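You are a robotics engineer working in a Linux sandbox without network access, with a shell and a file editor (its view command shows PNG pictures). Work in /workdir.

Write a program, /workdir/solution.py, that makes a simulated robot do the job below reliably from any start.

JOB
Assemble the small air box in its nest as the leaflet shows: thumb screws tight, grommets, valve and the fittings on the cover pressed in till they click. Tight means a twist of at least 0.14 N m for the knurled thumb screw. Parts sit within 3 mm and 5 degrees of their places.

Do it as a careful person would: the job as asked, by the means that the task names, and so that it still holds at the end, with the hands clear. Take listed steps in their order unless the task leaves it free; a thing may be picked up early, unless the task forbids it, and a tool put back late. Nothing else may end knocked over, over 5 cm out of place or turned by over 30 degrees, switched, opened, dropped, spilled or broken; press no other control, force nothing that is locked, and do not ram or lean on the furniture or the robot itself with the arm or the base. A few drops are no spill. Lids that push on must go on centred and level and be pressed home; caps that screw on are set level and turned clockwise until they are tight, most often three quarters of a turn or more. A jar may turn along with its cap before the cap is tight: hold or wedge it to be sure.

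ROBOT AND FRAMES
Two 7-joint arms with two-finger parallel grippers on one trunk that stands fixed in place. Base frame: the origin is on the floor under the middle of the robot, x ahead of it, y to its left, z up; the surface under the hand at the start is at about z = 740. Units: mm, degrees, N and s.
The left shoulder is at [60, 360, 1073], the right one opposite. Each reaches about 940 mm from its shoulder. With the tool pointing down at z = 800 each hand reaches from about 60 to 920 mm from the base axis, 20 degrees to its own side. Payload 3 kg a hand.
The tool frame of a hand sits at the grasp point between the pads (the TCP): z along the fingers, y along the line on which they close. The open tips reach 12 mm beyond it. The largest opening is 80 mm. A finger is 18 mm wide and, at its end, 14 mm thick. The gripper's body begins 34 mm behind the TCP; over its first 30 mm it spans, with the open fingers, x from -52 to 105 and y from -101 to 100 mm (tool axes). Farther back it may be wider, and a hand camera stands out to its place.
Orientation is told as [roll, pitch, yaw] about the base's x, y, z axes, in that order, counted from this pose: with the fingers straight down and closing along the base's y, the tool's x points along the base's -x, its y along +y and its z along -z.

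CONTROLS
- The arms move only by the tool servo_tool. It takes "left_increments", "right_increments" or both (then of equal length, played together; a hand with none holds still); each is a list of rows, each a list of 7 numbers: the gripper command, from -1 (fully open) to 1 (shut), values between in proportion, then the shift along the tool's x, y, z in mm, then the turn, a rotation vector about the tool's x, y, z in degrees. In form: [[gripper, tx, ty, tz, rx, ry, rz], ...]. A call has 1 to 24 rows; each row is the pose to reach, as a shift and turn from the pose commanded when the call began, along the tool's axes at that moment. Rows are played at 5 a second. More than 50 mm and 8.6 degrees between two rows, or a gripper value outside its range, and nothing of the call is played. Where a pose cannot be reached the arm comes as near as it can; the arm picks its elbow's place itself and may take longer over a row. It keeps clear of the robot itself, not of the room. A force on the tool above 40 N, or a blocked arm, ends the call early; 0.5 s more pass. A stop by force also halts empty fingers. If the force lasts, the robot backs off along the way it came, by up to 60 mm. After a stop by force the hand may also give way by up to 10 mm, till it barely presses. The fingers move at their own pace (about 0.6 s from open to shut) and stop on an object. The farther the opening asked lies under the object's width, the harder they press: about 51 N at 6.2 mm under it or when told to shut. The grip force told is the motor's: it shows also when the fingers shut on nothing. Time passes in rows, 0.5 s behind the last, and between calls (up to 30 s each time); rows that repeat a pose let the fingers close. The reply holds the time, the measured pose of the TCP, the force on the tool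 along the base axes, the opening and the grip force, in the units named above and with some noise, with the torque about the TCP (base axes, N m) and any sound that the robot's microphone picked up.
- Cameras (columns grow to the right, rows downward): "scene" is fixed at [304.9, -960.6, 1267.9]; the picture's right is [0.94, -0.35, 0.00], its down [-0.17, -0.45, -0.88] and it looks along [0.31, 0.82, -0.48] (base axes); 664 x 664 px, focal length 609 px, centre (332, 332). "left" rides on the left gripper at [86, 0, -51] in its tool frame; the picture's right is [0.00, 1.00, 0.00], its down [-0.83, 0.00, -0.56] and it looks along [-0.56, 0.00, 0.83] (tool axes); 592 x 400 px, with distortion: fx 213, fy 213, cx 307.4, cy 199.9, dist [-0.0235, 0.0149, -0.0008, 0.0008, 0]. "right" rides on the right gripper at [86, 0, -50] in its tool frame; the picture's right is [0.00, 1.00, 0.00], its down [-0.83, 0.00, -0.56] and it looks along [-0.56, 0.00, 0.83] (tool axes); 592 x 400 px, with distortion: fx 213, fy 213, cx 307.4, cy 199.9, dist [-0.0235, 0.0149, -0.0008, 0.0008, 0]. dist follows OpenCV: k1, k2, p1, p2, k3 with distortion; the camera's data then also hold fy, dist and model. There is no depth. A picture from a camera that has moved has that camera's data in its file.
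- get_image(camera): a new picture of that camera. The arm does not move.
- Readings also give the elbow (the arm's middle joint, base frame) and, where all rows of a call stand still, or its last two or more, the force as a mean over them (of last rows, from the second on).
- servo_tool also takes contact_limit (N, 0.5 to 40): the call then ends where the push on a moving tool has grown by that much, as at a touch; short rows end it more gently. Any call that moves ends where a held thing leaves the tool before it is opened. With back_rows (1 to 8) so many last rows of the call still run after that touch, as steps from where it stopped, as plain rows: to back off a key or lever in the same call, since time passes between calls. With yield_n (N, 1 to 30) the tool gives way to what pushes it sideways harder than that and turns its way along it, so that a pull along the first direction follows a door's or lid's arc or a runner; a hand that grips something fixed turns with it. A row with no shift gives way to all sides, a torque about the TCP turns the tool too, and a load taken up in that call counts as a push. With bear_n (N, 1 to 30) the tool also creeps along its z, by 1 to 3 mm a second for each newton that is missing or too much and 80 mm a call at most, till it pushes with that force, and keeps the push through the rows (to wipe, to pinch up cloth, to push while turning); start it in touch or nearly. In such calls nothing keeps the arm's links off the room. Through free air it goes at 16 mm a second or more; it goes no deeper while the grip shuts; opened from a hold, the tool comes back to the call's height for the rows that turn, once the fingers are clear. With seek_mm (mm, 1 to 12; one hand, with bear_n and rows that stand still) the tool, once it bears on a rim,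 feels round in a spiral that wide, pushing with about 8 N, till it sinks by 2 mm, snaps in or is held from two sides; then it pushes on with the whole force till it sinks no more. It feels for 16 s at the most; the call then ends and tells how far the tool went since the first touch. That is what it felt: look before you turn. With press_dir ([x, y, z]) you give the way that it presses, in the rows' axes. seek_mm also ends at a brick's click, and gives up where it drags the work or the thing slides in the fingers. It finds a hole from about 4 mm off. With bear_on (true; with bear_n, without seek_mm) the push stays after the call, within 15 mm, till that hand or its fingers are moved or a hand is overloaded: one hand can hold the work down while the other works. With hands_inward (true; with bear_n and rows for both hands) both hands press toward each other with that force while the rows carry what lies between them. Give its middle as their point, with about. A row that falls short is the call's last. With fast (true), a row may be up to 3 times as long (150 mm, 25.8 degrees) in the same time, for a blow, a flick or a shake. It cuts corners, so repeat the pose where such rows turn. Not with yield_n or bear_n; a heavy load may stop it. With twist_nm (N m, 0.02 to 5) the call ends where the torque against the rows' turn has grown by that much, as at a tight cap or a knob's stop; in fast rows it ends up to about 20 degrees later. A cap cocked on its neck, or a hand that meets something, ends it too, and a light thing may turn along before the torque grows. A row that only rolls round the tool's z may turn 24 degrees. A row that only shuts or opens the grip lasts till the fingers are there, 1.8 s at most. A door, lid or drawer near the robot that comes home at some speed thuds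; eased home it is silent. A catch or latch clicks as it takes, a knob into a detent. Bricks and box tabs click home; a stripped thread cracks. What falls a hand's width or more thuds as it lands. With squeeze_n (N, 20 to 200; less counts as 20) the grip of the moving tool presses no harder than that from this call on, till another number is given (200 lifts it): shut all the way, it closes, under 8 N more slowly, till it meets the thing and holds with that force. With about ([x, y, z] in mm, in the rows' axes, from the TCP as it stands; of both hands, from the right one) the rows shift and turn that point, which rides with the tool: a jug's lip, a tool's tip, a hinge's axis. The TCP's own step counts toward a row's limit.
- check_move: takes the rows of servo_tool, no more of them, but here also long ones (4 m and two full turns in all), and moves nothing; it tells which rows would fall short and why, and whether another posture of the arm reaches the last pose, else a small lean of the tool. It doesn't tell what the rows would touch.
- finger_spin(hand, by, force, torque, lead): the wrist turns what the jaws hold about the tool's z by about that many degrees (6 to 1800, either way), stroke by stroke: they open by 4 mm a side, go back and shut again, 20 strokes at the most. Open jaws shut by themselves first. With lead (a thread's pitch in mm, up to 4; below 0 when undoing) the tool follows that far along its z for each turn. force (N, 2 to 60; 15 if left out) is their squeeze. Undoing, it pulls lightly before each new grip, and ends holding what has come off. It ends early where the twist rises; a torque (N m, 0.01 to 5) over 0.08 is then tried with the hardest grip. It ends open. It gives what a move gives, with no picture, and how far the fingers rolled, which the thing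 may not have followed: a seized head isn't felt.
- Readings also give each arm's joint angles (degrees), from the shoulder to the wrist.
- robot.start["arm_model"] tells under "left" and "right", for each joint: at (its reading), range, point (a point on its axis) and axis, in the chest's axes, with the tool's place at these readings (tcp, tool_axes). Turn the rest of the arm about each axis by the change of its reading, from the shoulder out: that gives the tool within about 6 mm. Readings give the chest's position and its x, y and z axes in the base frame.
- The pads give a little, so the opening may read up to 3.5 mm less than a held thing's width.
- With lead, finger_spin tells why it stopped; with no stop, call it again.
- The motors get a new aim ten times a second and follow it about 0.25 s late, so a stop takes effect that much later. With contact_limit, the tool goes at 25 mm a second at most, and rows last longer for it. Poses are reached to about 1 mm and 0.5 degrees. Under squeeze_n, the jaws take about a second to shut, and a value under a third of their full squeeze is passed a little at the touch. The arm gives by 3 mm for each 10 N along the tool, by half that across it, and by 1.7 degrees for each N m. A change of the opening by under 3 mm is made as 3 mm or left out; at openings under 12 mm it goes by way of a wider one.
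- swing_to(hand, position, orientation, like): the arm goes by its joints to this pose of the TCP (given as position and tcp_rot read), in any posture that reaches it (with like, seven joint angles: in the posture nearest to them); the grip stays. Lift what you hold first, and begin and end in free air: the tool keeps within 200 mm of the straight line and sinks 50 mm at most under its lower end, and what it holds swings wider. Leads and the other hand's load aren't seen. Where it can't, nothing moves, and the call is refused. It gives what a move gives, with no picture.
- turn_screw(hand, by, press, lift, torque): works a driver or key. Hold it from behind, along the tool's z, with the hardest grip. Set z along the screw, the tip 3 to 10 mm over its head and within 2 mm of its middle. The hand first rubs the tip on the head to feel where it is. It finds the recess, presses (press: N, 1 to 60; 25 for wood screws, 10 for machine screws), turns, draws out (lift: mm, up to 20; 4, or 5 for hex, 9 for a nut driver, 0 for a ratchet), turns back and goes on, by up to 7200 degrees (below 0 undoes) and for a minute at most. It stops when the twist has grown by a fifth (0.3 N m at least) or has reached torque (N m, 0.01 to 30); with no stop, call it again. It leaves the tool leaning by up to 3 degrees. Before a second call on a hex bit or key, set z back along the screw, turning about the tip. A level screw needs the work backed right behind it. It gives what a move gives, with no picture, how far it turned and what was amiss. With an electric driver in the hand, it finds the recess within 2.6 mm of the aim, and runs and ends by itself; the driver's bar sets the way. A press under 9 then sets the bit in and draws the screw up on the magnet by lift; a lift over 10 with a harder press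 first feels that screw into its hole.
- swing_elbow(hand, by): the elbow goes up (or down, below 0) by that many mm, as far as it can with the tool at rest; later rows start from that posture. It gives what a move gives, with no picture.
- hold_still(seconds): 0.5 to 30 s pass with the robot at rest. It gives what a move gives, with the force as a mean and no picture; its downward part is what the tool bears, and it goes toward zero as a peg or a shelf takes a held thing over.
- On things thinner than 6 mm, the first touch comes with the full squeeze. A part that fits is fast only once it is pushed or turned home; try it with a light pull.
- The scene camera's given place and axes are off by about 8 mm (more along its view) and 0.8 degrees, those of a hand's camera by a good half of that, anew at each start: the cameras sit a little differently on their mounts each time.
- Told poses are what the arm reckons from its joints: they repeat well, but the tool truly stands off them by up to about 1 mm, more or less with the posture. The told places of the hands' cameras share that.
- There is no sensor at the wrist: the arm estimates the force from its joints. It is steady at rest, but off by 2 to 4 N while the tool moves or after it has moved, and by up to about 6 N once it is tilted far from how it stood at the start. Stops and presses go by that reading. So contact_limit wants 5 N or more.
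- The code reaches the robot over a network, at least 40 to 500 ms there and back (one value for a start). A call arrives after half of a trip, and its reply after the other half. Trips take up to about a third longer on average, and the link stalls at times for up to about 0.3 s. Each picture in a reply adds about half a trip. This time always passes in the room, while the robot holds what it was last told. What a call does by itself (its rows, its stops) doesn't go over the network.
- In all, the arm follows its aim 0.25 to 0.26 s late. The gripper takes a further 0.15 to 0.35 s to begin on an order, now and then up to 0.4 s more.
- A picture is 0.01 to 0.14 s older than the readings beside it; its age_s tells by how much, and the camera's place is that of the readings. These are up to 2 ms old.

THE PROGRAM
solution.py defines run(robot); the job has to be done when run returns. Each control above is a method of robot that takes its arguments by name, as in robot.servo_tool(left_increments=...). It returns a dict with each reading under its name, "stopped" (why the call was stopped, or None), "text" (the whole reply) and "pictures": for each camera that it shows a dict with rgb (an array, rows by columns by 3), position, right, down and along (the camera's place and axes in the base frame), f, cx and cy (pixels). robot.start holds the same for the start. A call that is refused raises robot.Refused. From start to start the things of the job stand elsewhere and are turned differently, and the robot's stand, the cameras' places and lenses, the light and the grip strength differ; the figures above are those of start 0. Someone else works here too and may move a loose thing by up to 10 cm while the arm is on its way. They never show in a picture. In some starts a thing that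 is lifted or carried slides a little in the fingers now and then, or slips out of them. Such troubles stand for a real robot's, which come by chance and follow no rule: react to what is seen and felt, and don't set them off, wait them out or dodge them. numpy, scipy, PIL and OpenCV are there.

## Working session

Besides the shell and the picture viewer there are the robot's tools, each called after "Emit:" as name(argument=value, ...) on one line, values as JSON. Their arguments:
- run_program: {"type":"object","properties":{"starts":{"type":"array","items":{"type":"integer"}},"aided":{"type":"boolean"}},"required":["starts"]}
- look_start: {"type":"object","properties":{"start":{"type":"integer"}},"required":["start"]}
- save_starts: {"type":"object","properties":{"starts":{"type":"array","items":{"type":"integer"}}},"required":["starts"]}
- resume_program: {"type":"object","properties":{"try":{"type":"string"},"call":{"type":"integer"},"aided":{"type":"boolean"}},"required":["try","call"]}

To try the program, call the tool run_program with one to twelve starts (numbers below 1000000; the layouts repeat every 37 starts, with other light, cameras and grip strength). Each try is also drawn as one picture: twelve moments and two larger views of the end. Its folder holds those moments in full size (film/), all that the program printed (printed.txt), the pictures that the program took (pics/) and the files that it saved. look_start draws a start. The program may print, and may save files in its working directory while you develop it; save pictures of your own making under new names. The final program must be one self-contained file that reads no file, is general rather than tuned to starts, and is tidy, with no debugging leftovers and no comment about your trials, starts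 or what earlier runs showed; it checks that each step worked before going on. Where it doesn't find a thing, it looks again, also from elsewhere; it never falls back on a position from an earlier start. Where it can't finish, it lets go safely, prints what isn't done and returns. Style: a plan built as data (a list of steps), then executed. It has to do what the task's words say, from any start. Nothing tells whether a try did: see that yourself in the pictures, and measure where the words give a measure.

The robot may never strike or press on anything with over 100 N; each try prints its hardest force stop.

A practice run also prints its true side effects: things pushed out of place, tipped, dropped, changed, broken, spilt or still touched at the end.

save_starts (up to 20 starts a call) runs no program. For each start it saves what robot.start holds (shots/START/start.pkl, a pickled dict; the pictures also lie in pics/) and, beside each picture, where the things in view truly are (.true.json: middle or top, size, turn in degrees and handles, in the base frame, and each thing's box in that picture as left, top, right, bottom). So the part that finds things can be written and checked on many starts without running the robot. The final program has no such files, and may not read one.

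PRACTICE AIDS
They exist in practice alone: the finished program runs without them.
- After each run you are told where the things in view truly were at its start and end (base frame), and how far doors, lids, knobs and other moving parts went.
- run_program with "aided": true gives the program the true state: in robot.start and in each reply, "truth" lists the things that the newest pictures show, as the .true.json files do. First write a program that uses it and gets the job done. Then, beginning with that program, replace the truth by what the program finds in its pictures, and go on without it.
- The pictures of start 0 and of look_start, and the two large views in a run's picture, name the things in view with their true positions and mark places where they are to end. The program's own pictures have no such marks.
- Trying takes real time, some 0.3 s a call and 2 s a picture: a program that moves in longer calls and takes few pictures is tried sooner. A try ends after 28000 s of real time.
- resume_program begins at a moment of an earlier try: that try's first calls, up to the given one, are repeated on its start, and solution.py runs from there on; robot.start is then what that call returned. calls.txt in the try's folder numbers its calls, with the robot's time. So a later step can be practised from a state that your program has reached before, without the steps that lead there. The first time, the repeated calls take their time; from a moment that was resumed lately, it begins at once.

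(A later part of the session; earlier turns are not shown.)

```bash
cd /workdir && cat src/50_find.py
```

```text
# ------------------------------------------------------------- finding things

# A colour: red, green and blue as shares of the largest, their tolerance, and the range of the largest.
COLOURS = {
    "blue": ((0.36, 0.54, 1), 0.27, 0.0, 2.0),
    "black": ((1, 1, 1), 0.3, 0.0, 0.68),
    "orange": ((1, 0.5, 0.3), 0.22, 0.2, 2.0),
    "red": ((1, 0.33, 0.28), 0.24, 0.15, 2.0),
    "yellow": ((1, 0.78, 0.36), 0.27, 0.15, 2.0),
    "green": ((0.35, 1, 0.5), 0.38, 0.1, 2.0),
    "rubber": ((0.95, 0.95, 1), 0.3, 0.0, 0.72),
    "grey": ((0.93, 0.95, 1), 0.36, 0.0, 2.0),
}
BENCH = (260, 1040, -680, 680)      # where things may lie: the least and greatest x and y


def has_colour(colours, name):
    hue, tolerance, darkest, lightest = COLOURS[name]
    r, g, b = np.moveaxis(colours, -1, 0)
    value = np.maximum(np.maximum(r, g), b)
    miss = sum(((channel + 0.05) / (value + 0.05) - share) ** 2 for channel, share in zip((r, g, b), hue))
    return (miss < tolerance ** 2) & (value >= darkest) & (value <= lightest)


def lattice(box, heights, step):
    return np.stack(np.meshgrid(np.arange(box[0], box[1], step), np.arange(box[2], box[3], step), heights,
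                                indexing="ij"), -1).astype("f4")


def vote(views, points, test):
    """For each point, the share of the views near it in which test(view, pixels) gives 1; -1 abstains."""
    shape, points = points.shape[:-1], points.reshape(-1, 3)
    yes, asked = np.zeros(len(points)), np.full(len(points), 0.25)
    for view in views:
        distance = np.linalg.norm(points - view.eye.astype("f4"), axis=1)
        i = np.flatnonzero(distance < 380)
        uv = view.project(points[i])
        shown = sample(view.free, uv, cv2.INTER_NEAREST) > 0
        i, answers = i[shown], test(view, uv[shown])
        yes[i] += (answers > 0) * (200 / distance[i]) ** 2
        asked[i] += (answers >= 0) * (200 / distance[i]) ** 2
    return (yes / asked).reshape(shape)


def peaks(values, size, least):
    """The indices of the local maxima, the highest first."""
    at = np.argwhere((values == ndimage.maximum_filter(values, size)) & (values > least))
    return at[np.argsort(-values[tuple(at.T)])]


def nearest_views(thing, views, count=6, others=()):
    """The views that show a thing best."""
    def worth(view):
        points = skin[view.shows(skin)]
        for other in others:
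            points = points[~other.hides(points, view.eye)]
        return (len(points) / len(skin)) ** 0.5 / np.linalg.norm(view.eye - thing.middle)

    skin = thing.skin[::len(thing.shape.skin) // 40]
    worths = {view: worth(view) for view in views if np.linalg.norm(view.eye - thing.middle) < 420}
    return [v for v in sorted(worths, key=worths.get, reverse=True)[:count] if worths[v] > 0.3 * max(worths.values())]


LARGE = {"housing": ("black", 50), "cover": ("black", 10), "grid": ("black", 5), "filter": ("orange", 20)}


def flat_guesses(kind, views, box=BENCH, step=3.5):
    """Poses at which a large thing, flat on the table, would cover a patch of its colour."""
    colour, height = LARGE[kind]
    shape, points = SHAPES[kind], lattice(box, [TABLE + height], step)
    seen = vote(views, points, lambda view, uv: has_colour(view.colours(uv), colour))[..., 0].astype("f4")
    half, yaws, match = int(shape.radius / step) + 5, np.arange(0, 180, 4.0), []
    for yaw in yaws:
        cells = np.round(shape.skin[shape.skin_colours == ""] @ turn(Z, yaw).T / step).astype(int) + half
        inside = np.zeros((2 * half + 1,) * 2, "u1")
        inside[cells[:, 0], cells[:, 1]] = 1
        around = cv2.dilate(inside, np.ones((7, 7), "u1")) - inside
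        match.append(cv2.filter2D(seen, -1, inside / inside.sum() - around / around.sum(), borderType=cv2.BORDER_CONSTANT))
    return [flat(*points[i, j, 0, :2], TABLE, yaws[np.argmax([m[i, j] for m in match])] + flip)
            for i, j in peaks(np.max(match, 0), 21, 0.05)[:4] for flip in (0, 180)]


def find_large(kind, views, others):
    guesses = [Thing(kind, SHAPES[kind], pose) for pose in flat_guesses(kind, views)]
    return max((fit(t, nearest_views(t, views, 4), others, (9, 7, 5, 4, 3, 2), RESTING) for t in guesses),
               key=lambda t: t.score, default=None)


def find_station(views):
    """The housing in its nest and the trays behind it. The cameras' mounts are corrected on them."""
    def blue_behind(pose):
        return vote(views, place(pose, SHAPES["trays"].skin[::9]), lambda v, uv: has_colour(v.colours(uv), "blue")).mean()

    pose = max(flat_guesses("housing", views), key=blue_behind, default=np.eye(4))
    station = [Thing(kind, SHAPES[kind], pose) for kind in ("housing", "trays")]
    if blue_behind(pose) < 0.2:
        return station
    near = [v for v in views if np.linalg.norm(station[1].skin[::9] - v.eye, axis=1).min() < 270
            or np.linalg.norm(station[0].middle - v.eye) < 270]
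    calibrate(station, near)
    return [fit(t, nearest_views(t, near, 8), station, (2, 1.5), RESTING) for t in station]


def find_leaflet(views, station):
    """The leaflet, which stands behind the trays."""
    guess = Thing("leaflet", SHAPES["leaflet"], station @ flat(0, 240, 0))
    near = [v for v in views if np.linalg.norm(v.eye - place(guess.pose, 40 * Z)) < 330]
    near = sorted(near, key=lambda v: -len(seen_edges(guess, v)[0]))[:6]
    return max((fit(guess.at(guess.pose @ flat(x, y, 0)), near, (), (8, 6, 4, 3, 2, 1.5), RESTING)
                for x in range(-28, 29, 7) for y in range(-12, 13, 6)), key=lambda t: t.score)


SCENERY = ("leaflet", "room")
SMALL = {"cap": "red", "valve": "red", "bung": "yellow", "bush": "yellow", "elbow": "green", "straightener": "grey",
         "grommet": "rubber", "screw": "grey", "baffle": "grey", "sensor": "grey"}
LIKELY, CLEAR = 0.3, 0.37       # the scores at which a part is worth a close look, and at which that look bears it out
SURE = {"grommet": 0.58, "screw": 0.42, "sensor": 0.4}      # those at which no better one is sought, if not 0.5
NOT_ROUND = ("baffle", "elbow", "sensor")
LYING = {"screw": (75, 90), "bush": (80, 90), "grommet": (67, 90), "bung": (62, 98)}       # the tilts at which a part rests on its side, if not only at 90


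def covered(view, things, colour=None):
    """Where the things' pieces (those of one colour, if given) lie in the picture."""
    mask = np.zeros(view.rgb.shape[:2], "u1")
    for thing in things:
        for piece in (p for p in thing.shape.solids if colour is None or (p.colour or "") == colour):
            points = place(thing.pose, piece.wire)
            ahead = (points - view.eye) @ view.pose[:3, 2] > 5
            if ahead.any():
                cv2.fillConvexPoly(mask, cv2.convexHull(np.round(view.project(points[ahead])).astype("i4")), 1)
    return mask


def strange(view, known):
    """1 where the picture shows neither the bare table nor a known thing, 0 where it does, -1 where it can't tell."""
    def morph(mask, how, size):
        return cv2.morphologyEx(mask.astype("u1"), how, cv2.getStructuringElement(cv2.MORPH_ELLIPSE, (size, size))) > 0

    colours, edges = view.colours(), view.edges()
    blue, bright = has_colour(colours, "blue"), ~has_colour(colours, "grey")
    trays = covered(view, [t for t in known if t.kind == "trays"])
    plain = covered(view, [t for t in known if t.kind in ("housing", "cover", "grid", *SCENERY)], "")
    rest = covered(view, [t for t in known if t.kind not in ("trays", "housing", "cover", "grid", *SCENERY)]) \
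        | covered(view, known, "card")
    sharp = (np.hypot(edges[..., 0], edges[..., 1]) > 0.035) & ~morph(trays | plain | rest, cv2.MORPH_DILATE, 9)
    dark = has_colour(colours, "rubber") & morph(sharp, cv2.MORPH_DILATE, 11)
    odd = np.where(trays, ~blue, bright | dark | morph(sharp, cv2.MORPH_CLOSE, 11))
    odd = morph(odd & ~(blue & morph(trays, cv2.MORPH_DILATE, 7)), cv2.MORPH_OPEN, 5)
    hidden = morph(plain, cv2.MORPH_DILATE, 3) & ~(bright & odd) | morph(rest, cv2.MORPH_DILATE, 5)
    return np.where(hidden, -1, odd).astype("i2")


def spots(kind, points, weights):
    """The middles of the places where the weights gather, the fullest first."""
    reach, weights = min(SHAPES[kind].radius, 40), weights.copy()
    cells = ((points[:, :2] - points[:, :2].min(0, initial=1e9)) / 3 + 0.5).astype(int)
    while weights.sum() > 1:
        mass = np.zeros(cells.max(0) + 1, "f4")
        np.maximum.at(mass, tuple(cells.T), weights)
        mass = cv2.GaussianBlur(mass, (0, 0), reach / 9, borderType=cv2.BORDER_CONSTANT)[tuple(cells.T)]
        if mass.max() < 0.04:
            return
        middle = points[np.argmax(mass)]
        share = weights * (1 - np.sum((points - middle)[:, :2] ** 2, 1) / reach ** 2).clip(1e-9)
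        yield share @ points / share.sum()
        weights[np.linalg.norm((points - middle)[:, :2], axis=1) < 0.7 * reach] = 0


def sphere(count):
    k = np.arange(count) + 0.5
    return turn(Z, 137.508 * k) @ turn(Y, np.degrees(np.arccos(1 - 2 * k / count)))


@functools.cache
def turns_of(kind):
    """Ways in which a part may lie, the upright one first, and the weights of its edges as seen from all round."""
    shape, yaws = SHAPES[kind], turn(Z, np.arange(0, 360, 6 if kind == "baffle" else 22.5))
    if kind == "baffle":
        turns = yaws[:30]
    elif kind in NOT_ROUND:
        turns = np.concatenate([yaws, (sphere(44)[:, None] @ yaws).reshape(-1, 3, 3)])
    else:
        tilts = (10, 20) if kind in ("cap", "straightener") else LYING.get(kind, [90])
        turns = np.concatenate([[np.eye(3), turn(Y, 180)], sphere(70), *(turn(Z, np.arange(0, 360, 12)) @ turn(Y, a) for a in tilts)])
    eyes = sphere(200)[:, :, 2]
    weights = np.zeros((len(eyes), len(shape.points)), "f4")
    for row, eye in zip(weights, eyes):
        i, silhouette = shape.outline(shape.middle + 200 * eye)
        row[i] = shape.lengths[i] * np.where(silhouette, 1.0, 0.6)
    return turns, eyes, weights


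def guesses_near(kind, centre, floor, views):
    """Poses near a point, between the table and a floor, that put a part's edges on the views' edges; the best first."""
    shape, (turns, eyes, table) = SHAPES[kind], turns_of(kind)
    wide, middle = 3 * round(min(0.45 * shape.radius, 18) / 3), shape.skin.mean(0)
    offsets = (shape.points - middle) @ np.swapaxes(turns, 1, 2)
    tangents = shape.tangents @ np.swapaxes(turns, 1, 2)
    bottom = floor - 21 if floor > TABLE + 21 else TABLE - 2
    shifts = lattice((-wide, wide + 1) * 2, np.arange(bottom + 5, floor + 30, 3) - centre[2], 3).reshape(-1, 3)
    lowest = centre[2] + shifts[:, 2] + offsets[..., 2].min(1)[:, None]
    possible = (lowest > bottom) & (lowest < floor + 3)
    shifts, possible = shifts[possible.any(0)], possible[:, possible.any(0)]
    hits, total = np.zeros(possible.shape, "f4"), np.full((len(turns), 1), 15.0)
    for view in views:
        weights = table[np.argmax((view.eye - centre) @ turns @ eyes.T, axis=1)]
        h, i = np.nonzero(weights)
        uv = view.project(centre + offsets[h, i])
        along = view.project(centre + offsets[h, i] + 0.1 * tangents[h, i]) - uv
        slant = np.round(np.arctan2(along[:, 0], -along[:, 1]) * 8 / np.pi).astype(int) % 8
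        moves = np.round(view.project(centre + shifts) - view.project(centre)).astype(int)
        low, high = np.floor(uv.min(0)) + moves.min(0), np.ceil(uv.max(0)) + moves.max(0) + 1
        if (high - low).max() > 500:
            continue
        contrast = view.edges(np.dstack(np.meshgrid(*map(np.arange, low, high))))
        size = np.hypot(contrast[..., :1], contrast[..., 1:])
        contrast = cv2.GaussianBlur(contrast * size / (size ** 2 + FAINT ** 2), (0, 0), 0.9)
        strength = contrast @ np.array([(np.cos(a), np.sin(a)) for a in np.arange(8) * np.pi / 4], "f4").T
        strides = 8 * np.array([1, strength.shape[1]])
        cells, cell = np.unique(np.round(uv - low).astype(int) @ strides + slant, return_inverse=True)
        moves, move = np.unique(moves @ strides, return_inverse=True)
        template = sparse.csr_matrix((weights[h, i], (h, cell)), (len(turns), len(cells)))
        strength = np.maximum(strength, 0.5 * strength)
        hits += np.hstack([template @ strength.take(cells[:, None] + moves[k:k + 32]) for k in range(0, len(moves), 32)])[:, move]
        total += weights.sum(1, keepdims=True)
    merits, guesses = possible * hits / total, []
    worth = merits.max(1) * total[:, 0] ** 0.2
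    while len(guesses) < 5 and worth.max() > 0:
        h = np.argmax(worth * (turns[:, 2, 2] > 0.999) if not guesses else worth)
        guesses.append(Thing(kind, shape, frame(centre + shifts[np.argmax(merits[h])] - turns[h] @ middle, turns[h]), merits[h].max()))
        worth[(angle(turns[:, :, 2], turns[h, :, 2]) < 25) & ((kind not in NOT_ROUND) | (angle(turns[:, :, 0], turns[h, :, 0]) < 25))] = 0
    return [t for t in guesses if t.score > max(0.7 * merits.max(), 0.1)]


def guesses_in_holes(kind, centre, others):
    """The part standing in a hole near a point, as deep as it goes."""
    shape = SHAPES[kind]
    for other, hole in ((t, h) for t in others if t.kind == "trays" for h in t.shape.holes):
        at = hole.high.mean(0)
        if np.linalg.norm((place(other.pose, at) - centre)[:2]) < 0.5 * shape.radius + 5:
            for yaw in (0, 90, 180, 270) if kind in NOT_ROUND else (0,):
                poses = (flat(*at[:2], z, yaw) for z in np.arange(2, at[2] - 4))
                for pose in itertools.islice((T for T in poses if not other.shape.blocks(place(T, shape.skin), 0.5).any()), 1):
                    yield Thing(kind, shape, other.pose @ pose)


def judged(thing, views, others, relief):
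    """The thing, its score lowered if little of it shows, if its colour is wrong, or if it couldn't lie so."""
    right = seen = 0
    for view in views:
        points, normals = thing.skin[::3], thing.shape.skin_normals[::3] @ thing.pose[:3, :3].T
        keep = (np.sum(normals * unit(view.eye - points), 1) > 0.3) & view.shows(points)
        for other in others:
            keep[keep] = ~other.hides(points[keep], view.eye)
        colours, own = view.colours(view.project(points[keep])), thing.shape.skin_colours[::3][keep]
        right += np.where(own == "blue", has_colour(colours, "blue"), has_colour(colours, SMALL[thing.kind])).sum()
        seen += keep.sum()
    sunk = np.any([thing.skin[:, 2] < TABLE - 2.5] + [o.shape.blocks(place(inverse(o.pose), thing.skin), 2) for o in others], 0)
    afloat = np.min(thing.skin[:, 2] - relief.at(thing.skin, 2))
    colour, shown = right / (seen + 1), seen / max(len(views), 1) / len(thing.shape.skin[::3])
    thing.score *= min(1, colour / 0.65) * min(1, shown / 0.16) ** 0.5 * np.exp(-8 * sunk.mean() - max(afloat - 3, 0) / 15)
    return thing


def at_rest(thing, views, others, relief):
    """The thing in a nearby pose in which it could rest on a level floor, if the views bear that out."""
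    axis, found = thing.pose[:3, 2], [thing]
    for lean in (a for a in (0, 180, *LYING.get(thing.kind, [90])) if abs(a - tilt(thing.pose)) < 18):
        across = unit(np.cross(Z, axis + 1e-6 * X))
        rest = thing.at(twisted(thing.pose, turn(across, lean - tilt(thing.pose)), thing.middle))
        drop = np.min(rest.skin[:, 2] - relief.at(rest.skin))
        for aside in (0, -3, 3) if thing.kind in ("screw", "bush") and 0 < lean < 180 else (0,):
            guess = rest.at(shifted(rest.pose, aside * across - drop * Z * (abs(drop) < 4)))
            found.append(judged(fit(guess, views, others, (3, 2, 2, 1.5), RESTING if abs(drop) < 4 else LEVEL),
                                views, others, relief))
    return max(found, key=lambda t: t.score * (0.83 if t is thing else 1))


def best_near(kind, centre, views, known, relief):
    """A part's best pose near a point."""
    probe = Thing(kind, SHAPES[kind], frame(centre - SHAPES[kind].middle + 6 * Z))
    others = [t for t in known if np.linalg.norm(t.middle - centre) < t.shape.radius + 50]
    views = nearest_views(probe, views, 6, others)
    guesses = guesses_near(kind, centre, min(relief.at(centre, 12), centre[2] + 8), views[:4])
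    found = [fit(t, views, others, (4, 3, 2, 1.5)) for t in guesses] \
        + [fit(t, views, others, (2, 1.5), LEVEL) for t in guesses_in_holes(kind, centre, others)]
    best = max((judged(t, views, others, relief) for t in found), key=lambda t: t.score, default=probe)
    return at_rest(best, views, others, relief) if best.score > 0.2 else best


def find_small(wanted, views, known, box, refuted=()):
    """The small parts in a region, but for the refuted ones; wanted tells how many of each kind there are at most."""
    def mark(view, uv):
        return sample(marks[view], uv, cv2.INTER_NEAREST)

    def coloured(view, uv):
        return np.where(mark(view, uv) > 0, has_colour(view.colours(uv), SMALL[kind]), mark(view, uv))

    relief, points = Relief(known), lattice(box, [7, 13, 20, 45], 3.0)
    points[..., 2] += relief.at(points) * (1, 1, 1, 0) + (0, 0, 0, TABLE)      # the last is for a screw on its tip
    points = points[(points[..., 2] > relief.at(points)) & (Relief(t for t in known if t.kind in SCENERY).at(points) == TABLE)]
    marks, found = {view: strange(view, known) for view in views}, []
    points = points[vote(views, points, mark) > 0.3]
    for kind in (k for k in wanted if wanted[k]):
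        tries = wanted[kind] + (8 if kind in ("sensor", "baffle", "elbow") else 20)
        guesses, best = [], []
        for centre in itertools.islice(spots(kind, points, vote(views, points, coloured) ** 3 * np.where(points[:, 2] == TABLE + 45, 3 * (kind == "screw"), 1)), tries):
            guesses.append(best_near(kind, centre, views, known + found, relief))
            best = []
            for thing in sorted(guesses, key=lambda t: -t.score):
                if thing.score > LIKELY and all(np.linalg.norm(t.middle - thing.middle) > 11 for t in found + best + [t for t in refuted if t.kind == kind]):
                    best.append(thing)
            if sum(t.score > SURE.get(kind, 0.5) for t in best) >= wanted[kind]:
                break
        for thing in best[:wanted[kind]]:
            found.append(thing)
            points = points[thing.shape.depth(place(inverse(thing.pose), points)) < -7]
    return found
```

```bash
cd /workdir && cat src/30_view.py src/28_hand.py
```

```text
# ------------------------------------------------------------------ pictures

def sample(image, uv, how=cv2.INTER_LINEAR):
    """The image's values at pixel positions (0 outside it)."""
    at = np.asarray(uv, "f4").reshape(-1, 2)
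    padded = np.pad(at, ((0, -len(at) % 256 or 256), (0, 0))).reshape(-1, 256, 2)
    values = cv2.remap(image, padded, None, how).reshape(-1, *image.shape[2:])
    return values[:len(at)].reshape(uv.shape[:-1] + image.shape[2:])


class Rig:
    """The corrections to an arm's told places: of its camera on the tool, and of the tool in the room."""

    def __init__(self):
        self.mount, self.offset = np.eye(4), np.zeros(3)


class View:
    """A picture from a hand's camera, with the told pose of the tool."""

    def __init__(self, picture, rig, tool, opening):
        self.rgb, self.rig, self.tool, self.opening = picture["rgb"], rig, tool, opening
        u, _, vt = np.linalg.svd(np.array([picture[k] for k in ("right", "down", "along")], float).T)
        self.camera = frame(CAMERA, tool[:3, :3].T @ u @ vt)
        self.f = np.array([picture["f"], picture.get("fy", picture["f"])], float)
        self.centre = np.array([picture["cx"], picture["cy"]], float)
        self.dist = np.array(picture.get("dist", [0] * 5), float)
        self._edges = self._free = self._colours = None

    @property
    def pose(self):
        pose = self.tool @ self.camera @ self.rig.mount
        pose[:3, 3] += self.rig.offset
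        return pose

    @property
    def eye(self):
        return self.pose[:3, 3]

    def from_tool(self, squash=1.0):
        """The same view in the frame of the camera's hand, whose jaws may squash things to a share of their width."""
        view = copy.copy(self)
        view.tool = frame(-self.rig.offset, np.diag([1, squash, 1]))
        return view

    def project(self, points):
        pose = self.pose
        q = (points - pose[:3, 3]) @ pose[:3, :3]
        z = np.maximum(q[..., 2], 1e-3)
        x, y = np.clip(q[..., 0] / z, -2.5, 2.5), np.clip(q[..., 1] / z, -2.5, 2.5)
        k1, k2, p1, p2, k3 = self.dist
        r2 = x * x + y * y
        radial = 1 + r2 * (k1 + r2 * (k2 + r2 * k3))
        return np.stack([x * radial + 2 * p1 * x * y + p2 * (r2 + 2 * x * x),
                         y * radial + p1 * (r2 + 2 * y * y) + 2 * p2 * x * y], -1) * self.f + self.centre

    @property
    def free(self):
        """Where the picture is not covered by the camera's own hand."""
        if self._free is None:
            covered = np.ones(self.rgb.shape[:2], "u1")
            covered[1:352, 1:-1] = 0
            for box in finger_boxes(self.opening):
                corners = self.from_tool().project(np.array(list(itertools.product(*box.T))))
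                cv2.fillConvexPoly(covered, cv2.convexHull(np.round(corners).astype("i4")), 1)
            self._free = 1 - cv2.dilate(covered, np.ones((5, 5), "u1"))
        return self._free

    def shows(self, points):
        return sample(self.free, self.project(points), cv2.INTER_NEAREST) > 0

    def edges(self, uv=None):
        """The relative contrast at pixels, as a vector at twice the gradient's angle."""
        if self._edges is None:
            image = cv2.GaussianBlur(self.rgb.astype("f4"), (0, 0), 0.6)
            gx, gy = (cv2.Scharr(image, -1, *d, scale=1 / 32) for d in ((1, 0), (0, 1)))
            doubled = np.dstack([(gx * gx - gy * gy).mean(2), (2 * gx * gy).mean(2)])
            level = cv2.blur(image.mean(2), (5, 5)) + 60
            doubled /= (np.sqrt(np.hypot(doubled[..., 0], doubled[..., 1]) + 1e-6) * level)[..., None]
            self._edges = (doubled * 1e4).astype("i2")
        return (self._edges if uv is None else sample(self._edges, uv)) * np.float32(1e-4)

    def colours(self, uv=None):
        """The colours at pixels, relative to the bare table in the same light."""
        if self._colours is None:
            image = cv2.GaussianBlur(self.rgb.astype("f4"), (0, 0), 0.7)
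            grey = image[:260:4, ::4].reshape(-1, 3)
            grey = grey[grey.min(1) >= min(0.72, np.percentile(grey.min(1) / (grey.max(1) + 1), 90)) * grey.max(1)]
            image /= np.median(grey[grey.sum(1) >= np.percentile(grey.sum(1), 60)], 0) + 1
            light = cv2.morphologyEx(cv2.blur(image.max(2), (5, 5)), cv2.MORPH_CLOSE, np.ones((51, 51), "u1"))
            self._colours = (160 * image / cv2.blur(light, (15, 15)).clip(0.65, 1.2)[..., None]).clip(0, 255).astype("u1")
        return (self._colours if uv is None else sample(self._colours, uv)) / np.float32(160)


FAINT = 0.02        # the relative contrast at which an edge counts half


@dataclass(eq=False)
class Thing:
    kind: str
    shape: Shape
    pose: np.ndarray
    score: float = 0.0

    @property
    def middle(self):
        return place(self.pose, self.shape.middle)

    @property
    def skin(self):
        return place(self.pose, self.shape.skin)

    def at(self, pose):
        return Thing(self.kind, self.shape, pose, self.score)

    def hides(self, points, eye):
        back = inverse(self.pose)
        sight, middle = unit(points - eye), self.middle - eye
        near = np.flatnonzero((np.linalg.norm(np.cross(sight, middle), axis=1) < self.shape.radius)
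                              & (np.linalg.norm(points - eye, axis=1) > np.linalg.norm(middle) - self.shape.radius))
        hidden = np.zeros(len(points), bool)
        hidden[near] = self.shape.hides(place(back, points[near]), place(back, eye))
        return hidden


def seen_edges(thing, view, others=()):
    """The thing's edge samples that a view should show, and the weight of each."""
    i, silhouette = thing.shape.outline(place(inverse(thing.pose), view.eye))
    points = place(thing.pose, thing.shape.points[i])
    keep = view.shows(points)
    for other in others:
        keep[keep] = ~other.hides(points[keep], view.eye)
    return i[keep], (thing.shape.lengths[i] * np.where(silhouette, 1.0, 0.6))[keep]


def edge_pixels(thing, view, i):
    """Edge samples as points, pixels, normals in the picture and pixels per mm along those normals."""
    points = place(thing.pose, thing.shape.points[i])
    uv = view.project(points)
    slopes = np.stack([view.project(points + 0.1 * axis) - uv for axis in (X, Y, Z)], -1) * 10
    along = unit(np.einsum("nij,nj->ni", slopes, thing.shape.tangents[i] @ thing.pose[:3, :3].T))
    normals = np.c_[-along[:, 1], along[:, 0]]
    return points, uv, normals, np.einsum("ni,nij->nj", normals, slopes)


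def doubled(normals):
    return np.stack([normals[..., 0] ** 2 - normals[..., 1] ** 2, 2 * normals[..., 0] * normals[..., 1]], -1)


def match_edges(thing, view, i, reach):
    """Looks for each edge sample across its line: its point, pixels per mm, offset in pixels and strength."""
    points, uv, normals, slopes = edge_pixels(thing, view, i)
    steps = np.arange(-np.ceil(reach) - 1, np.ceil(reach) + 2)
    contrast = np.sum(view.edges(uv[:, None] + normals[:, None] * steps[:, None])
                      * doubled(normals)[:, None], -1).clip(0)
    before, here, after = contrast[:, :-2], contrast[:, 1:-1], contrast[:, 2:]
    strength = np.where((here >= before) & (here > after), here ** 2 / (here ** 2 + FAINT ** 2), 0)
    offsets = steps[1:-1] + 0.5 * (after - before) / np.maximum(2 * here - before - after, 1e-6)
    best = np.argmax(strength * (0.3 + here) / (1 + (offsets / (0.6 * reach)) ** 2), axis=1)
    rows = np.arange(len(i))
    return points, slopes, offsets[rows, best].clip(-reach - 1, reach + 1), strength[rows, best]


def robust_solve(J, offsets, weights, scale, prior, wish=0.0):
    """Least squares with outliers weighed down; prior is each unknown's stiffness toward its wish."""
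    x = np.zeros(J.shape[1])
    for _ in range(3):
        w = weights / (1 + ((offsets - J @ x) / scale) ** 2) ** 2
        x = np.linalg.solve(J.T @ (J * w[:, None]) + np.diag(prior), J.T @ (w * offsets) + prior * wish)
    return x


def motion_rows(points, slopes, about):
    """Pixels per mm of shift and per degree of turn about a point."""
    return np.c_[slopes, np.radians(np.cross(points - about, slopes))]


def nudged(T, x, about):
    return shifted(twisted(T, turn(unit(x[3:]), np.linalg.norm(x[3:])), about), x[:3])


ANY_WAY = np.array([1, 1, 1, 0.1, 0.1, 0.1]) * 0.3      # stiffness against shifts and turns in a fit
LEVEL = np.array([0.3, 0.3, 0.3, 1e9, 1e9, 0.03])
RESTING = np.array([0.3, 0.3, 1e9, 1e9, 1e9, 0.03])
SLIDING = np.array([1, 1, 1e9, 1e9, 1e9, 1])
NEARLY = np.array([3, 3, 10, 1e9, 1e9, 3])
IN_JAWS = np.array([6, 3, 1.5, 1, 0.15, 1])             # in the tool frame


def fit(thing, views, others=(), reaches=(6, 4, 3, 2, 1.5), stiff=ANY_WAY, anchor=None):
    """The thing moved onto the edges in the views, and drawn toward the anchor's pose if there is one.
    Its score is the share of its edges that are there."""
    thing = thing.at(thing.pose)
    others = [o for o in others if o is not thing]
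    seen = looked_from = None
    for reach in reaches:
        if seen is None or gap(looked_from, thing.pose)[0] > 3 or gap(looked_from, thing.pose)[1] > 4:
            seen, looked_from = [(v, *seen_edges(thing, v, others)) for v in views], thing.pose
            seen = [s for s in seen if len(s[1]) > 5]
        if not seen:
            thing.score = 0.0
            return thing
        points, slopes, offsets, strength = map(np.concatenate,
                                                zip(*(match_edges(thing, v, i, reach) for v, i, _ in seen)))
        weights = np.concatenate([w for _, _, w in seen])
        J = motion_rows(points, slopes, thing.middle)
        wish = np.r_[anchor.middle - thing.middle, rotvec(anchor.pose[:3, :3] @ thing.pose[:3, :3].T)] if anchor else 0.0
        x = robust_solve(J, offsets, weights * strength, max(0.7 * reach, 1.0), stiff, wish)
        thing.pose = nudged(thing.pose, x, thing.middle)
    thing.score = np.sum(weights * strength * np.exp(-0.5 * ((offsets - J @ x) / 0.8) ** 2)) / (weights.sum() + 15)
    return thing


def pad_edges():
    """Edges of the dark pads on the open fingers, in the tool frame."""
    lines = np.array([((9, 41.5, 9.4), (9, 47, 9.4)), ((9, 49.1, -4), (9, 49.1, 7)),
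                      ((-9, 41.5, -5.2), (-9, 46.5, -5.2)), ((6, 48.2, -5.6), (-7, 48.2, -5.6))])
    a, b = np.concatenate([lines, lines * (1, -1, 1)]).transpose(1, 0, 2)
    points = a + (b - a) * np.linspace(0, 1, 5)[:, None, None]
    return Thing("pads", SimpleNamespace(points=points.reshape(-1, 3), tangents=np.tile(unit(b - a), (5, 1))), np.eye(4))


def calibrate(things, views, reaches=(18, 15, 12, 10, 8, 6, 5, 5, 4, 3, 2, 2, 1.5)):
    """Fits things that rest on the table as one, together with the rigs of the views, which also show the pads."""
    rigs, about, pads = list(dict.fromkeys(v.rig for v in views)), things[0].middle, pad_edges()
    prior = np.concatenate([RESTING] + [[15.0] * 3 + [300.0] * 3 + [150.0] * 3] * len(rigs))
    seen = [(t, v, *seen_edges(t, v, [o for o in things if o is not t])) for t in things for v in views]
    seen, on_pads = [s for s in seen if len(s[2]) > 20], []
    for rig in rigs:
        view = next(v for v in views if v.rig is rig).from_tool()
        view.rgb, view._edges = sum(v.rgb / np.float32(sum(w.rig is rig for w in views)) for v in views if v.rig is rig), None
        on_pads.append((pads, view, np.arange(len(pads.shape.points)), 100))
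    for reach in reaches:
        rows = []
        for thing, view, i, weights in seen + on_pads * (reach < 6):
            if thing is pads:
                view.tool = frame(-view.rig.offset)
            points, slopes, offsets, strength = match_edges(thing, view, i, reach)
            J, k = np.zeros((len(i), len(prior))), 6 + 9 * rigs.index(view.rig)
            J[:, k:k + 6] = -motion_rows(place(inverse(view.pose), points), slopes @ view.pose[:3, :3], 0)
            if thing is not pads:
                J[:, :6], J[:, k + 6:k + 9] = motion_rows(points, slopes, about), -slopes
            rows.append((J, offsets, weights * strength))
        wish = np.concatenate([np.zeros(6)] + [-np.r_[rig.mount[:3, 3], rotvec(rig.mount[:3, :3]), rig.offset] for rig in rigs])
        x = robust_solve(*map(np.concatenate, zip(*rows)), max(0.7 * reach, 1.0), prior, wish)
        for thing in things:
            thing.pose = nudged(thing.pose, x[:6], about)
        for rig, step in zip(rigs, x[6:].reshape(-1, 9)):
            rig.mount, rig.offset = rig.mount @ nudged(np.eye(4), step[:6], np.zeros(3)), rig.offset + step[6:]
    for view in views:
        view._free = None

# ------------------------------------------------------- the hand and its room

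CAMERA = np.array([86.2, 0, -50.4])     # in the tool frame
TIP = 12.0                              # how far the fingers reach beyond the TCP


def finger_boxes(opening):
    """The fingers as boxes (low corner, high corner) in the tool frame."""
    return np.array([((-x, y0, z0), (x, y1, z1))
                     for x, inner, outer, z0, z1 in ((9, 0, 14, -6, TIP), (10, 4, 20, -16, -6), (10.5, 8, 27, -34, -16))
                     for y0, y1 in ((opening / 2 + inner, opening / 2 + outer), (-opening / 2 - outer, -opening / 2 - inner))])


def box_points(box, step):
    points = np.stack(np.meshgrid(*(np.linspace(a, b, int(np.ceil((b - a) / step)) + 1) for a, b in zip(*box))), -1)
    return points[np.any((points == box[0]) | (points == box[1]), -1)]


@functools.cache
def finger_points(opening):
    return np.vstack([box_points(box, 3.0 if box[1, 2] == TIP else 5.0) for box in finger_boxes(opening)])


BODY = np.vstack([box_points(box, step) for box, step in (        # the gripper's body, the camera and the wrist
    (((-16, -92, -41), (16, 92, -34)), 11), (((-21, -101, -100), (21, 101, -49)), 14),
    (((-52, -15, -68), (-30, 15, -44)), 12), (((70, -15, -58), (86, 15, -44)), 12), (((86, -15, -78), (99, 15, -53)), 12),
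    (((32, -8, -100), (74, 8, -72)), 14), (((-44, -88, -165), (44, 88, -118)), 32), (((-52, -52, -270), (52, 52, -185)), 35))])


class Relief:
    """The height of the highest thing over each square millimetre of the bench."""

    def __init__(self, things=(), corner=(100, -900), heights=None):
        self.corner = np.array(corner)
        self.heights = np.full((1100, 1900), TABLE, "f4") if heights is None else heights
        self._grown = {0: self.heights}
        for thing in things:
            for piece in thing.shape.solids:
                self.add(piece, thing.pose)

    def near(self, point, things=(), reach=330):
        """The part of the relief around a point, with more things in it."""
        low = np.maximum(np.round(point[:2] - self.corner).astype(int) - reach, 0)
        return Relief(things, self.corner + low, self.heights[low[0]:, low[1]:][:2 * reach, :2 * reach].copy())

    def add(self, piece, pose):
        corners = place(pose, np.vstack([piece.low, piece.high]))[:, :2] - self.corner
        (i0, j0), (i1, j1) = np.clip([corners.min(0), corners.max(0) + 2], 0, self.heights.shape).astype(int)
        normals = piece.normals @ pose[:3, :3].T
        x, y = np.ogrid[i0:i1, j0:j1]
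        top, bottom = np.full((i1 - i0, j1 - j0), np.inf), -np.inf
        for (a, b, c), offset in zip(normals, piece.offsets + normals @ pose[:3, 3]):
            z = (offset - a * (x + self.corner[0]) - b * (y + self.corner[1])) / (c if abs(c) > 1e-6 else 1e-6)
            top, bottom = (np.minimum(top, z), bottom) if c >= -1e-6 else (top, np.maximum(bottom, z))
        self.heights[i0:i1, j0:j1] = np.maximum(self.heights[i0:i1, j0:j1], np.where(top >= bottom, top, TABLE))

    def grown(self, within):
        """The greatest heights within so many mm."""
        if within not in self._grown:
            self._grown[within] = cv2.dilate(self.heights, np.ones((2 * within + 1,) * 2, "u1"))
        return self._grown[within]

    def at(self, points, within=0):
        i, j = ((points[..., k] - self.corner[k] + 0.5).astype("i4").clip(0, self.heights.shape[k] - 1) for k in (0, 1))
        return self.grown(within)[i, j]

    def spare(self, poses, points, within):
        """For each pose, how far the points that ride on it stay above the relief."""
        spare, points = np.zeros(len(poses)), np.c_[points, np.ones(len(points))].T.astype("f4")
        poses = shifted(poses, -np.r_[self.corner, 0]).astype("f4")
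        for first in range(0, len(poses), 100):
            x, y, z = (poses[first:first + 100, k] @ points for k in range(3))
            below = cv2.remap(self.grown(within), y, x, cv2.INTER_NEAREST, borderMode=cv2.BORDER_REPLICATE)
            spare[first:first + 100] = np.min(z - below, 1)
        return spare

    def crowding(self, poses, points, grades):
        """For each pose, the price of the first grade (mm beside, mm below, price) that the points keep."""
        prices, i = np.full(len(poses), np.inf), np.arange(len(poses))
        i = i[self.spare(poses, points[::11], grades[-1][0]) > grades[-1][1]]
        for beside, below, price in reversed(grades):
            i = i[self.spare(poses[i], points, beside) > below]
            prices[i] = price
        return prices


BODY_GRADES = ((12, 6, 0), (8, 3.5, 0.4), (4, 1.5, 1.5))
FINGER_GRADES = ((4, 1.4, 0), (2, 0.9, 0.5), (1, 0.7, 1.5), (0, 0.3, 4))
```

```bash
cd /workdir; cat tools/L.sh; ls runs | tail -30
```

```text
L () 
{ 
    awk -v a=$2 -v b=$3 '{c=substr($1,2)+0; if(c>=a&&c<=b) print}' runs/$1/log.txt | grep -av swing_elbow | cut -c1-${4:-170}
}
027_start9
028_start0
029_start0
030_start1
031_start1
032_start105
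032_start110
032_start74
032_start77
032_start79
032_start81
032_start83
032_start90
033_start77
034_start77
035_start77
036_start77
037_start105
038_start105
039_start105
040_start105
041_start0
042_start113
042_start115
042_start117
042_start119
042_start121
042_start122
042_start123
042_start124
```

```bash
cd /workdir && . tools/L.sh; L 042_start123 560 700 200; cat exp/pop.py exp/x.py | head -60
```

```text
[560 894s]     bear(30, 8) d[ 2.1  0.9 -0.3] z795.3 F[-7.3 -6.4 29.3]
[562 897s] STEP 13 fit_part baffle try 1 cpu 45
[569 910s]   measured baffle[ 657.7 -430.5  751. ] t0 s0.51 local [529.9  97.7  11. ] moved 0.3 0 (was s0.48)
[569 910s]   way R w12/26 d0y23-u0y180 t0 (0.1/0.1)
[577 925s]     feel 0.1 z763.4 xy[-0.7 -0.6] 
[579 928s]     grip True w11.2/11.5 gf29.9
[581 930s]     load [-0.1 -0.  -0.2] [0.  0.9 0. ] s0.57 w11.2 gf30.3
[581 930s]   insert
[584 938s]     load [-0.   0.1 -0.2] [-0.1 -0.5  0.2] s0.67 w11.2 gf30.6
[584 938s]     sighted housing [-0.5  0.6  0.4] 0.1 s0.45 n1
[587 941s]     load [ 0.1  0.1 -0.1] [-0.  -0.1 -0. ] s0.68 w11.2 gf29.7
[587 941s]     sighted housing [-0.6  0.1  0.5] 0.1 s0.46 n1
[591 947s]     feel -0.4 z799.6 xy[-0.1 -0.5] 
[595 954s]     feel 0.7 z774.9 xy[ 0.3 -0. ] 
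[596 954s]     load [-0.   0.3 -0.2] [0.  0.7 0.3] s0.32 w11.2 gf29.8
[598 957s]   released at [-17.8  -0.2  11.9] tilt 0.7
[607 972s]     sighted housing [-0.7  0.2  0.4] 0.0 s0.61 n3
[607 972s]   seat baffle [ 0.6 -0.1  0.2] tilt 0.5 yaw 0.04
[608 973s] STEP 14 fit_part valve try 1 cpu 47
[622 1004s]   measured valve[669.  285.9 749. ] t0 s0.59 local [-186.5  109.     9. ] moved 0.4 0 (was s0.45)
[622 1004s]   way L w16/30 u7y-75-u7y-45 t0 (0.6/1.9)
[630 1021s]     feel -0.1 z761.7 xy[ 0.2 -0.4] 
[632 1024s]     grip True w14.4/15.5 gf18.6
[634 1025s]     load [-0.3  0.  -0.3] [ 0.1 -3.4  0. ] s0.40 w14.4 gf18.6
[634 1025s]   insert
[638 1031s]     load [-0.   0.   0.6] [ 0.  -1.1  0. ] s0.48 w14.7 gf20.5
[638 1031s]     sighted housing [-0.7  0.6  0.4] -0.0 s0.45 n1
[642 1037s]     feel 0.2 z784.6 xy[-0.4 -0.3] 
[646 1041s]      heard pop
[646 1043s]     feel 6.2 z779.8 xy[ 0.9 -0.6] touch
[647 1043s]      stopped: stopped in row 3 (left hand): it sank and bears again, or is held from two sides; the commanded pose is now the measured one
[647 1048s]     bear(20, 3){'seek_mm': 3} d[ 1.3 -0.8 -6.6] z773.2 F[-0.3  0.8  1.4]
[649 1051s]   released at [-55.7 -21.2  11.8] tilt 2.2
[649 1051s] STEP 2 press grommet try 2 cpu 48
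[649 1051s]   upright left False
[649 1051s] STEP 4 press grommet try 2 cpu 48
[649 1051s]   upright left False
[649 1051s] STEP 6 press grommet try 2 cpu 48
[649 1051s]   upright left False
[649 1051s] STEP 8 press bush try 2 cpu 48
[649 1051s]   upright left d0y-75
[652 1058s]     feel -0.4 z791.1 xy[ 0.2 -0.4] 
[662 1075s]   measured bush[526.7 212.5 770.1] t18 s0.00 local [-113.1  -33.3   30.1] moved 5.0 18 (was s0.36)
[662 1075s]   REFUTED bush[526.  217.5 771. ] t0 s0.36
[662 1075s] !! press: the bush does not sit as deep as it should
[663 1077s] STEP 2 press grommet try 3 cpu 49
[663 1077s]   upright left d0y-90
[667 1086s]     feel 5.6 z788.6 xy[-0.1 -0.2] touch
[668 1086s]      heard snap
[668 1089s]     bear(30, 8) d[ 0.6 -0.1 -1.4] z787.2 F[-10.2   4.2  27.1]
[669 1090s] STEP 7 fit_part bush try 2 cpu 49
[669 1090s]   look over [376. 676.  67. 367.]
[693 1126s]   stock(8 views): bush[632.1 260.6 745.8] t80 s0.54 | missing []

import pickle
np.set_printoptions(precision=1,suppress=True,linewidth=200)
def run(robot):
    d=pickle.load(open('/workdir/runs/027_start0/state11.pkl','rb'))
    robot.start={**d['start'],**robot.start}
    R=Arm(robot,'right'); R.asked=0
    def show(tag):
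        r=R.reply; h=r.get('heard'); s=r.get('stopped')
        p=robot.get_image(camera='right'); t=p.get('truth') or []
        t=t['things'] if isinstance(t,dict) else t
        print(tag,R.pose[:3,3],np.array(r['right_force']),h,(s or '')[:60],' '.join(x['name'].split()[-1][:2]+'%d,%d,%d'%tuple(x['centre']) for x in t if abs(x['centre'][0]-610)<90 and abs(x['centre'][1]+50)<140 and x['centre'][2]>758 and x['name'].split()[-1][:2] in 'sc co bu gr'))
    top=R.pose
    R.play(between(R.pose,raised(top,848.5-top[2,3]),2.2),contact_limit=6); show('848')
    R.jaws(35); show('open')
    R.move(raised(top,846-top[2,3]))
    R.read(robot.finger_spin(hand='right',by=400,force=15,torque=0.18,lead=0.8)); show('spin')
import pickle
np.set_printoptions(precision=1,suppress=True,linewidth=170)
PICS=[]
def extra(r): return {k:v for k,v in r.items() if not k.startswith(('left_','right_','chest','left joints','right joints','stops so far','stopped in')) and k not in('text','t','pictures','truth') and v is not None}
def say(a,tag): print(f'{tag}: t={a.reply["t"]:.0f} p',a.pose[:3,3],'F',a.force,'w',a.opening,'gf',a.reply[a.side+'_finger_force'],extra(a.reply),flush=True)
def pic(a,tag=''):
    d=dict(a.robot.get_image(camera=a.side)['pictures'][a.side]); v=View(d,a.mount,a.pose,a.opening); d.update(p=a.pose[:3,3],Rt=a.pose[:3,:3],q=a.joints,w=a.opening,side=a.side,tag=tag); PICS.append(d); pickle.dump(PICS,open('views.pkl','wb')); return v
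def tool(p,yaw=0,lean=0): return frame(p,turn(Z,yaw)@turn(Y,lean)@DOWN)
def up(T,h): return shifted(T,h*Z)
def arms(robot):
    robot.start={**pickle.load(open('/workdir/shots/0/start.pkl','rb')),**robot.start}
    L,R=Arm(robot,'left'),Arm(robot,'right')
    M=pickle.load(open('/workdir/v/m2.pkl','rb'))[0]; L.mount[:]=M['left']; R.mount[:]=M['right']; return L,R
def over(a,T,h=920,opening=None):
    p=a.pose.copy(); p[2,3]=max(p[2,3],h); q=T.copy(); q[2,3]=max(q[2,3],h)
    print('room',a.chain.solve(T[None])[1]) if a.chain.solve(T[None])[1][0]<8 else 0
    a.play(between(a.pose,p)+a.chain.sweep(p,a.joints[6],q)+between(q,T,30)+[T],opening); a.settle(T)
def pick(a,T,w,force=30):
    over(a,up(T,30),opening=w+14); a.move(T,speed=60); a.settle(T); a.jaws(w-3.5 if w in(21.6,15.5) else 0,squeeze_n=force); say(a,'grip'); a.move(up(T,30),speed=80)
H=flat(609.8,-49.55,740,-90)
def hp(at,z): return place(H,[*at,z])
def press(a,p,yaw,n=30):
    T=tool(p+12*Z,yaw); a.move(up(a.pose,25)); a.move(up(T,max(8,a.pose[2,3]-T[2,3])),0); a.move(up(T,8)); a.settle(up(T,8))
    a.play([a.pose]*8,bear_n=6); say(a,'touch')
    a.play([a.pose]*10,bear_n=n); say(a,'press'); a.move(up(a.pose,25))

def house(a,v,kind='housing',T=H):
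    h=fit(Thing(kind,SHAPES[kind],T),[v],stiff=LEVEL); print(kind,h.pose[:3,3],'yaw %.2f'%heading(h.pose),'%.2f'%h.score); return h.pose
def held(a,v,kind,T):
    h=fit(Thing(kind,SHAPES[kind],T),[v]); print('held',kind,h.pose[:3,3]-T[:3,3],rotvec(h.pose[:3,:3]@T[:3,:3].T),'%.2f'%h.score); return h.pose
```

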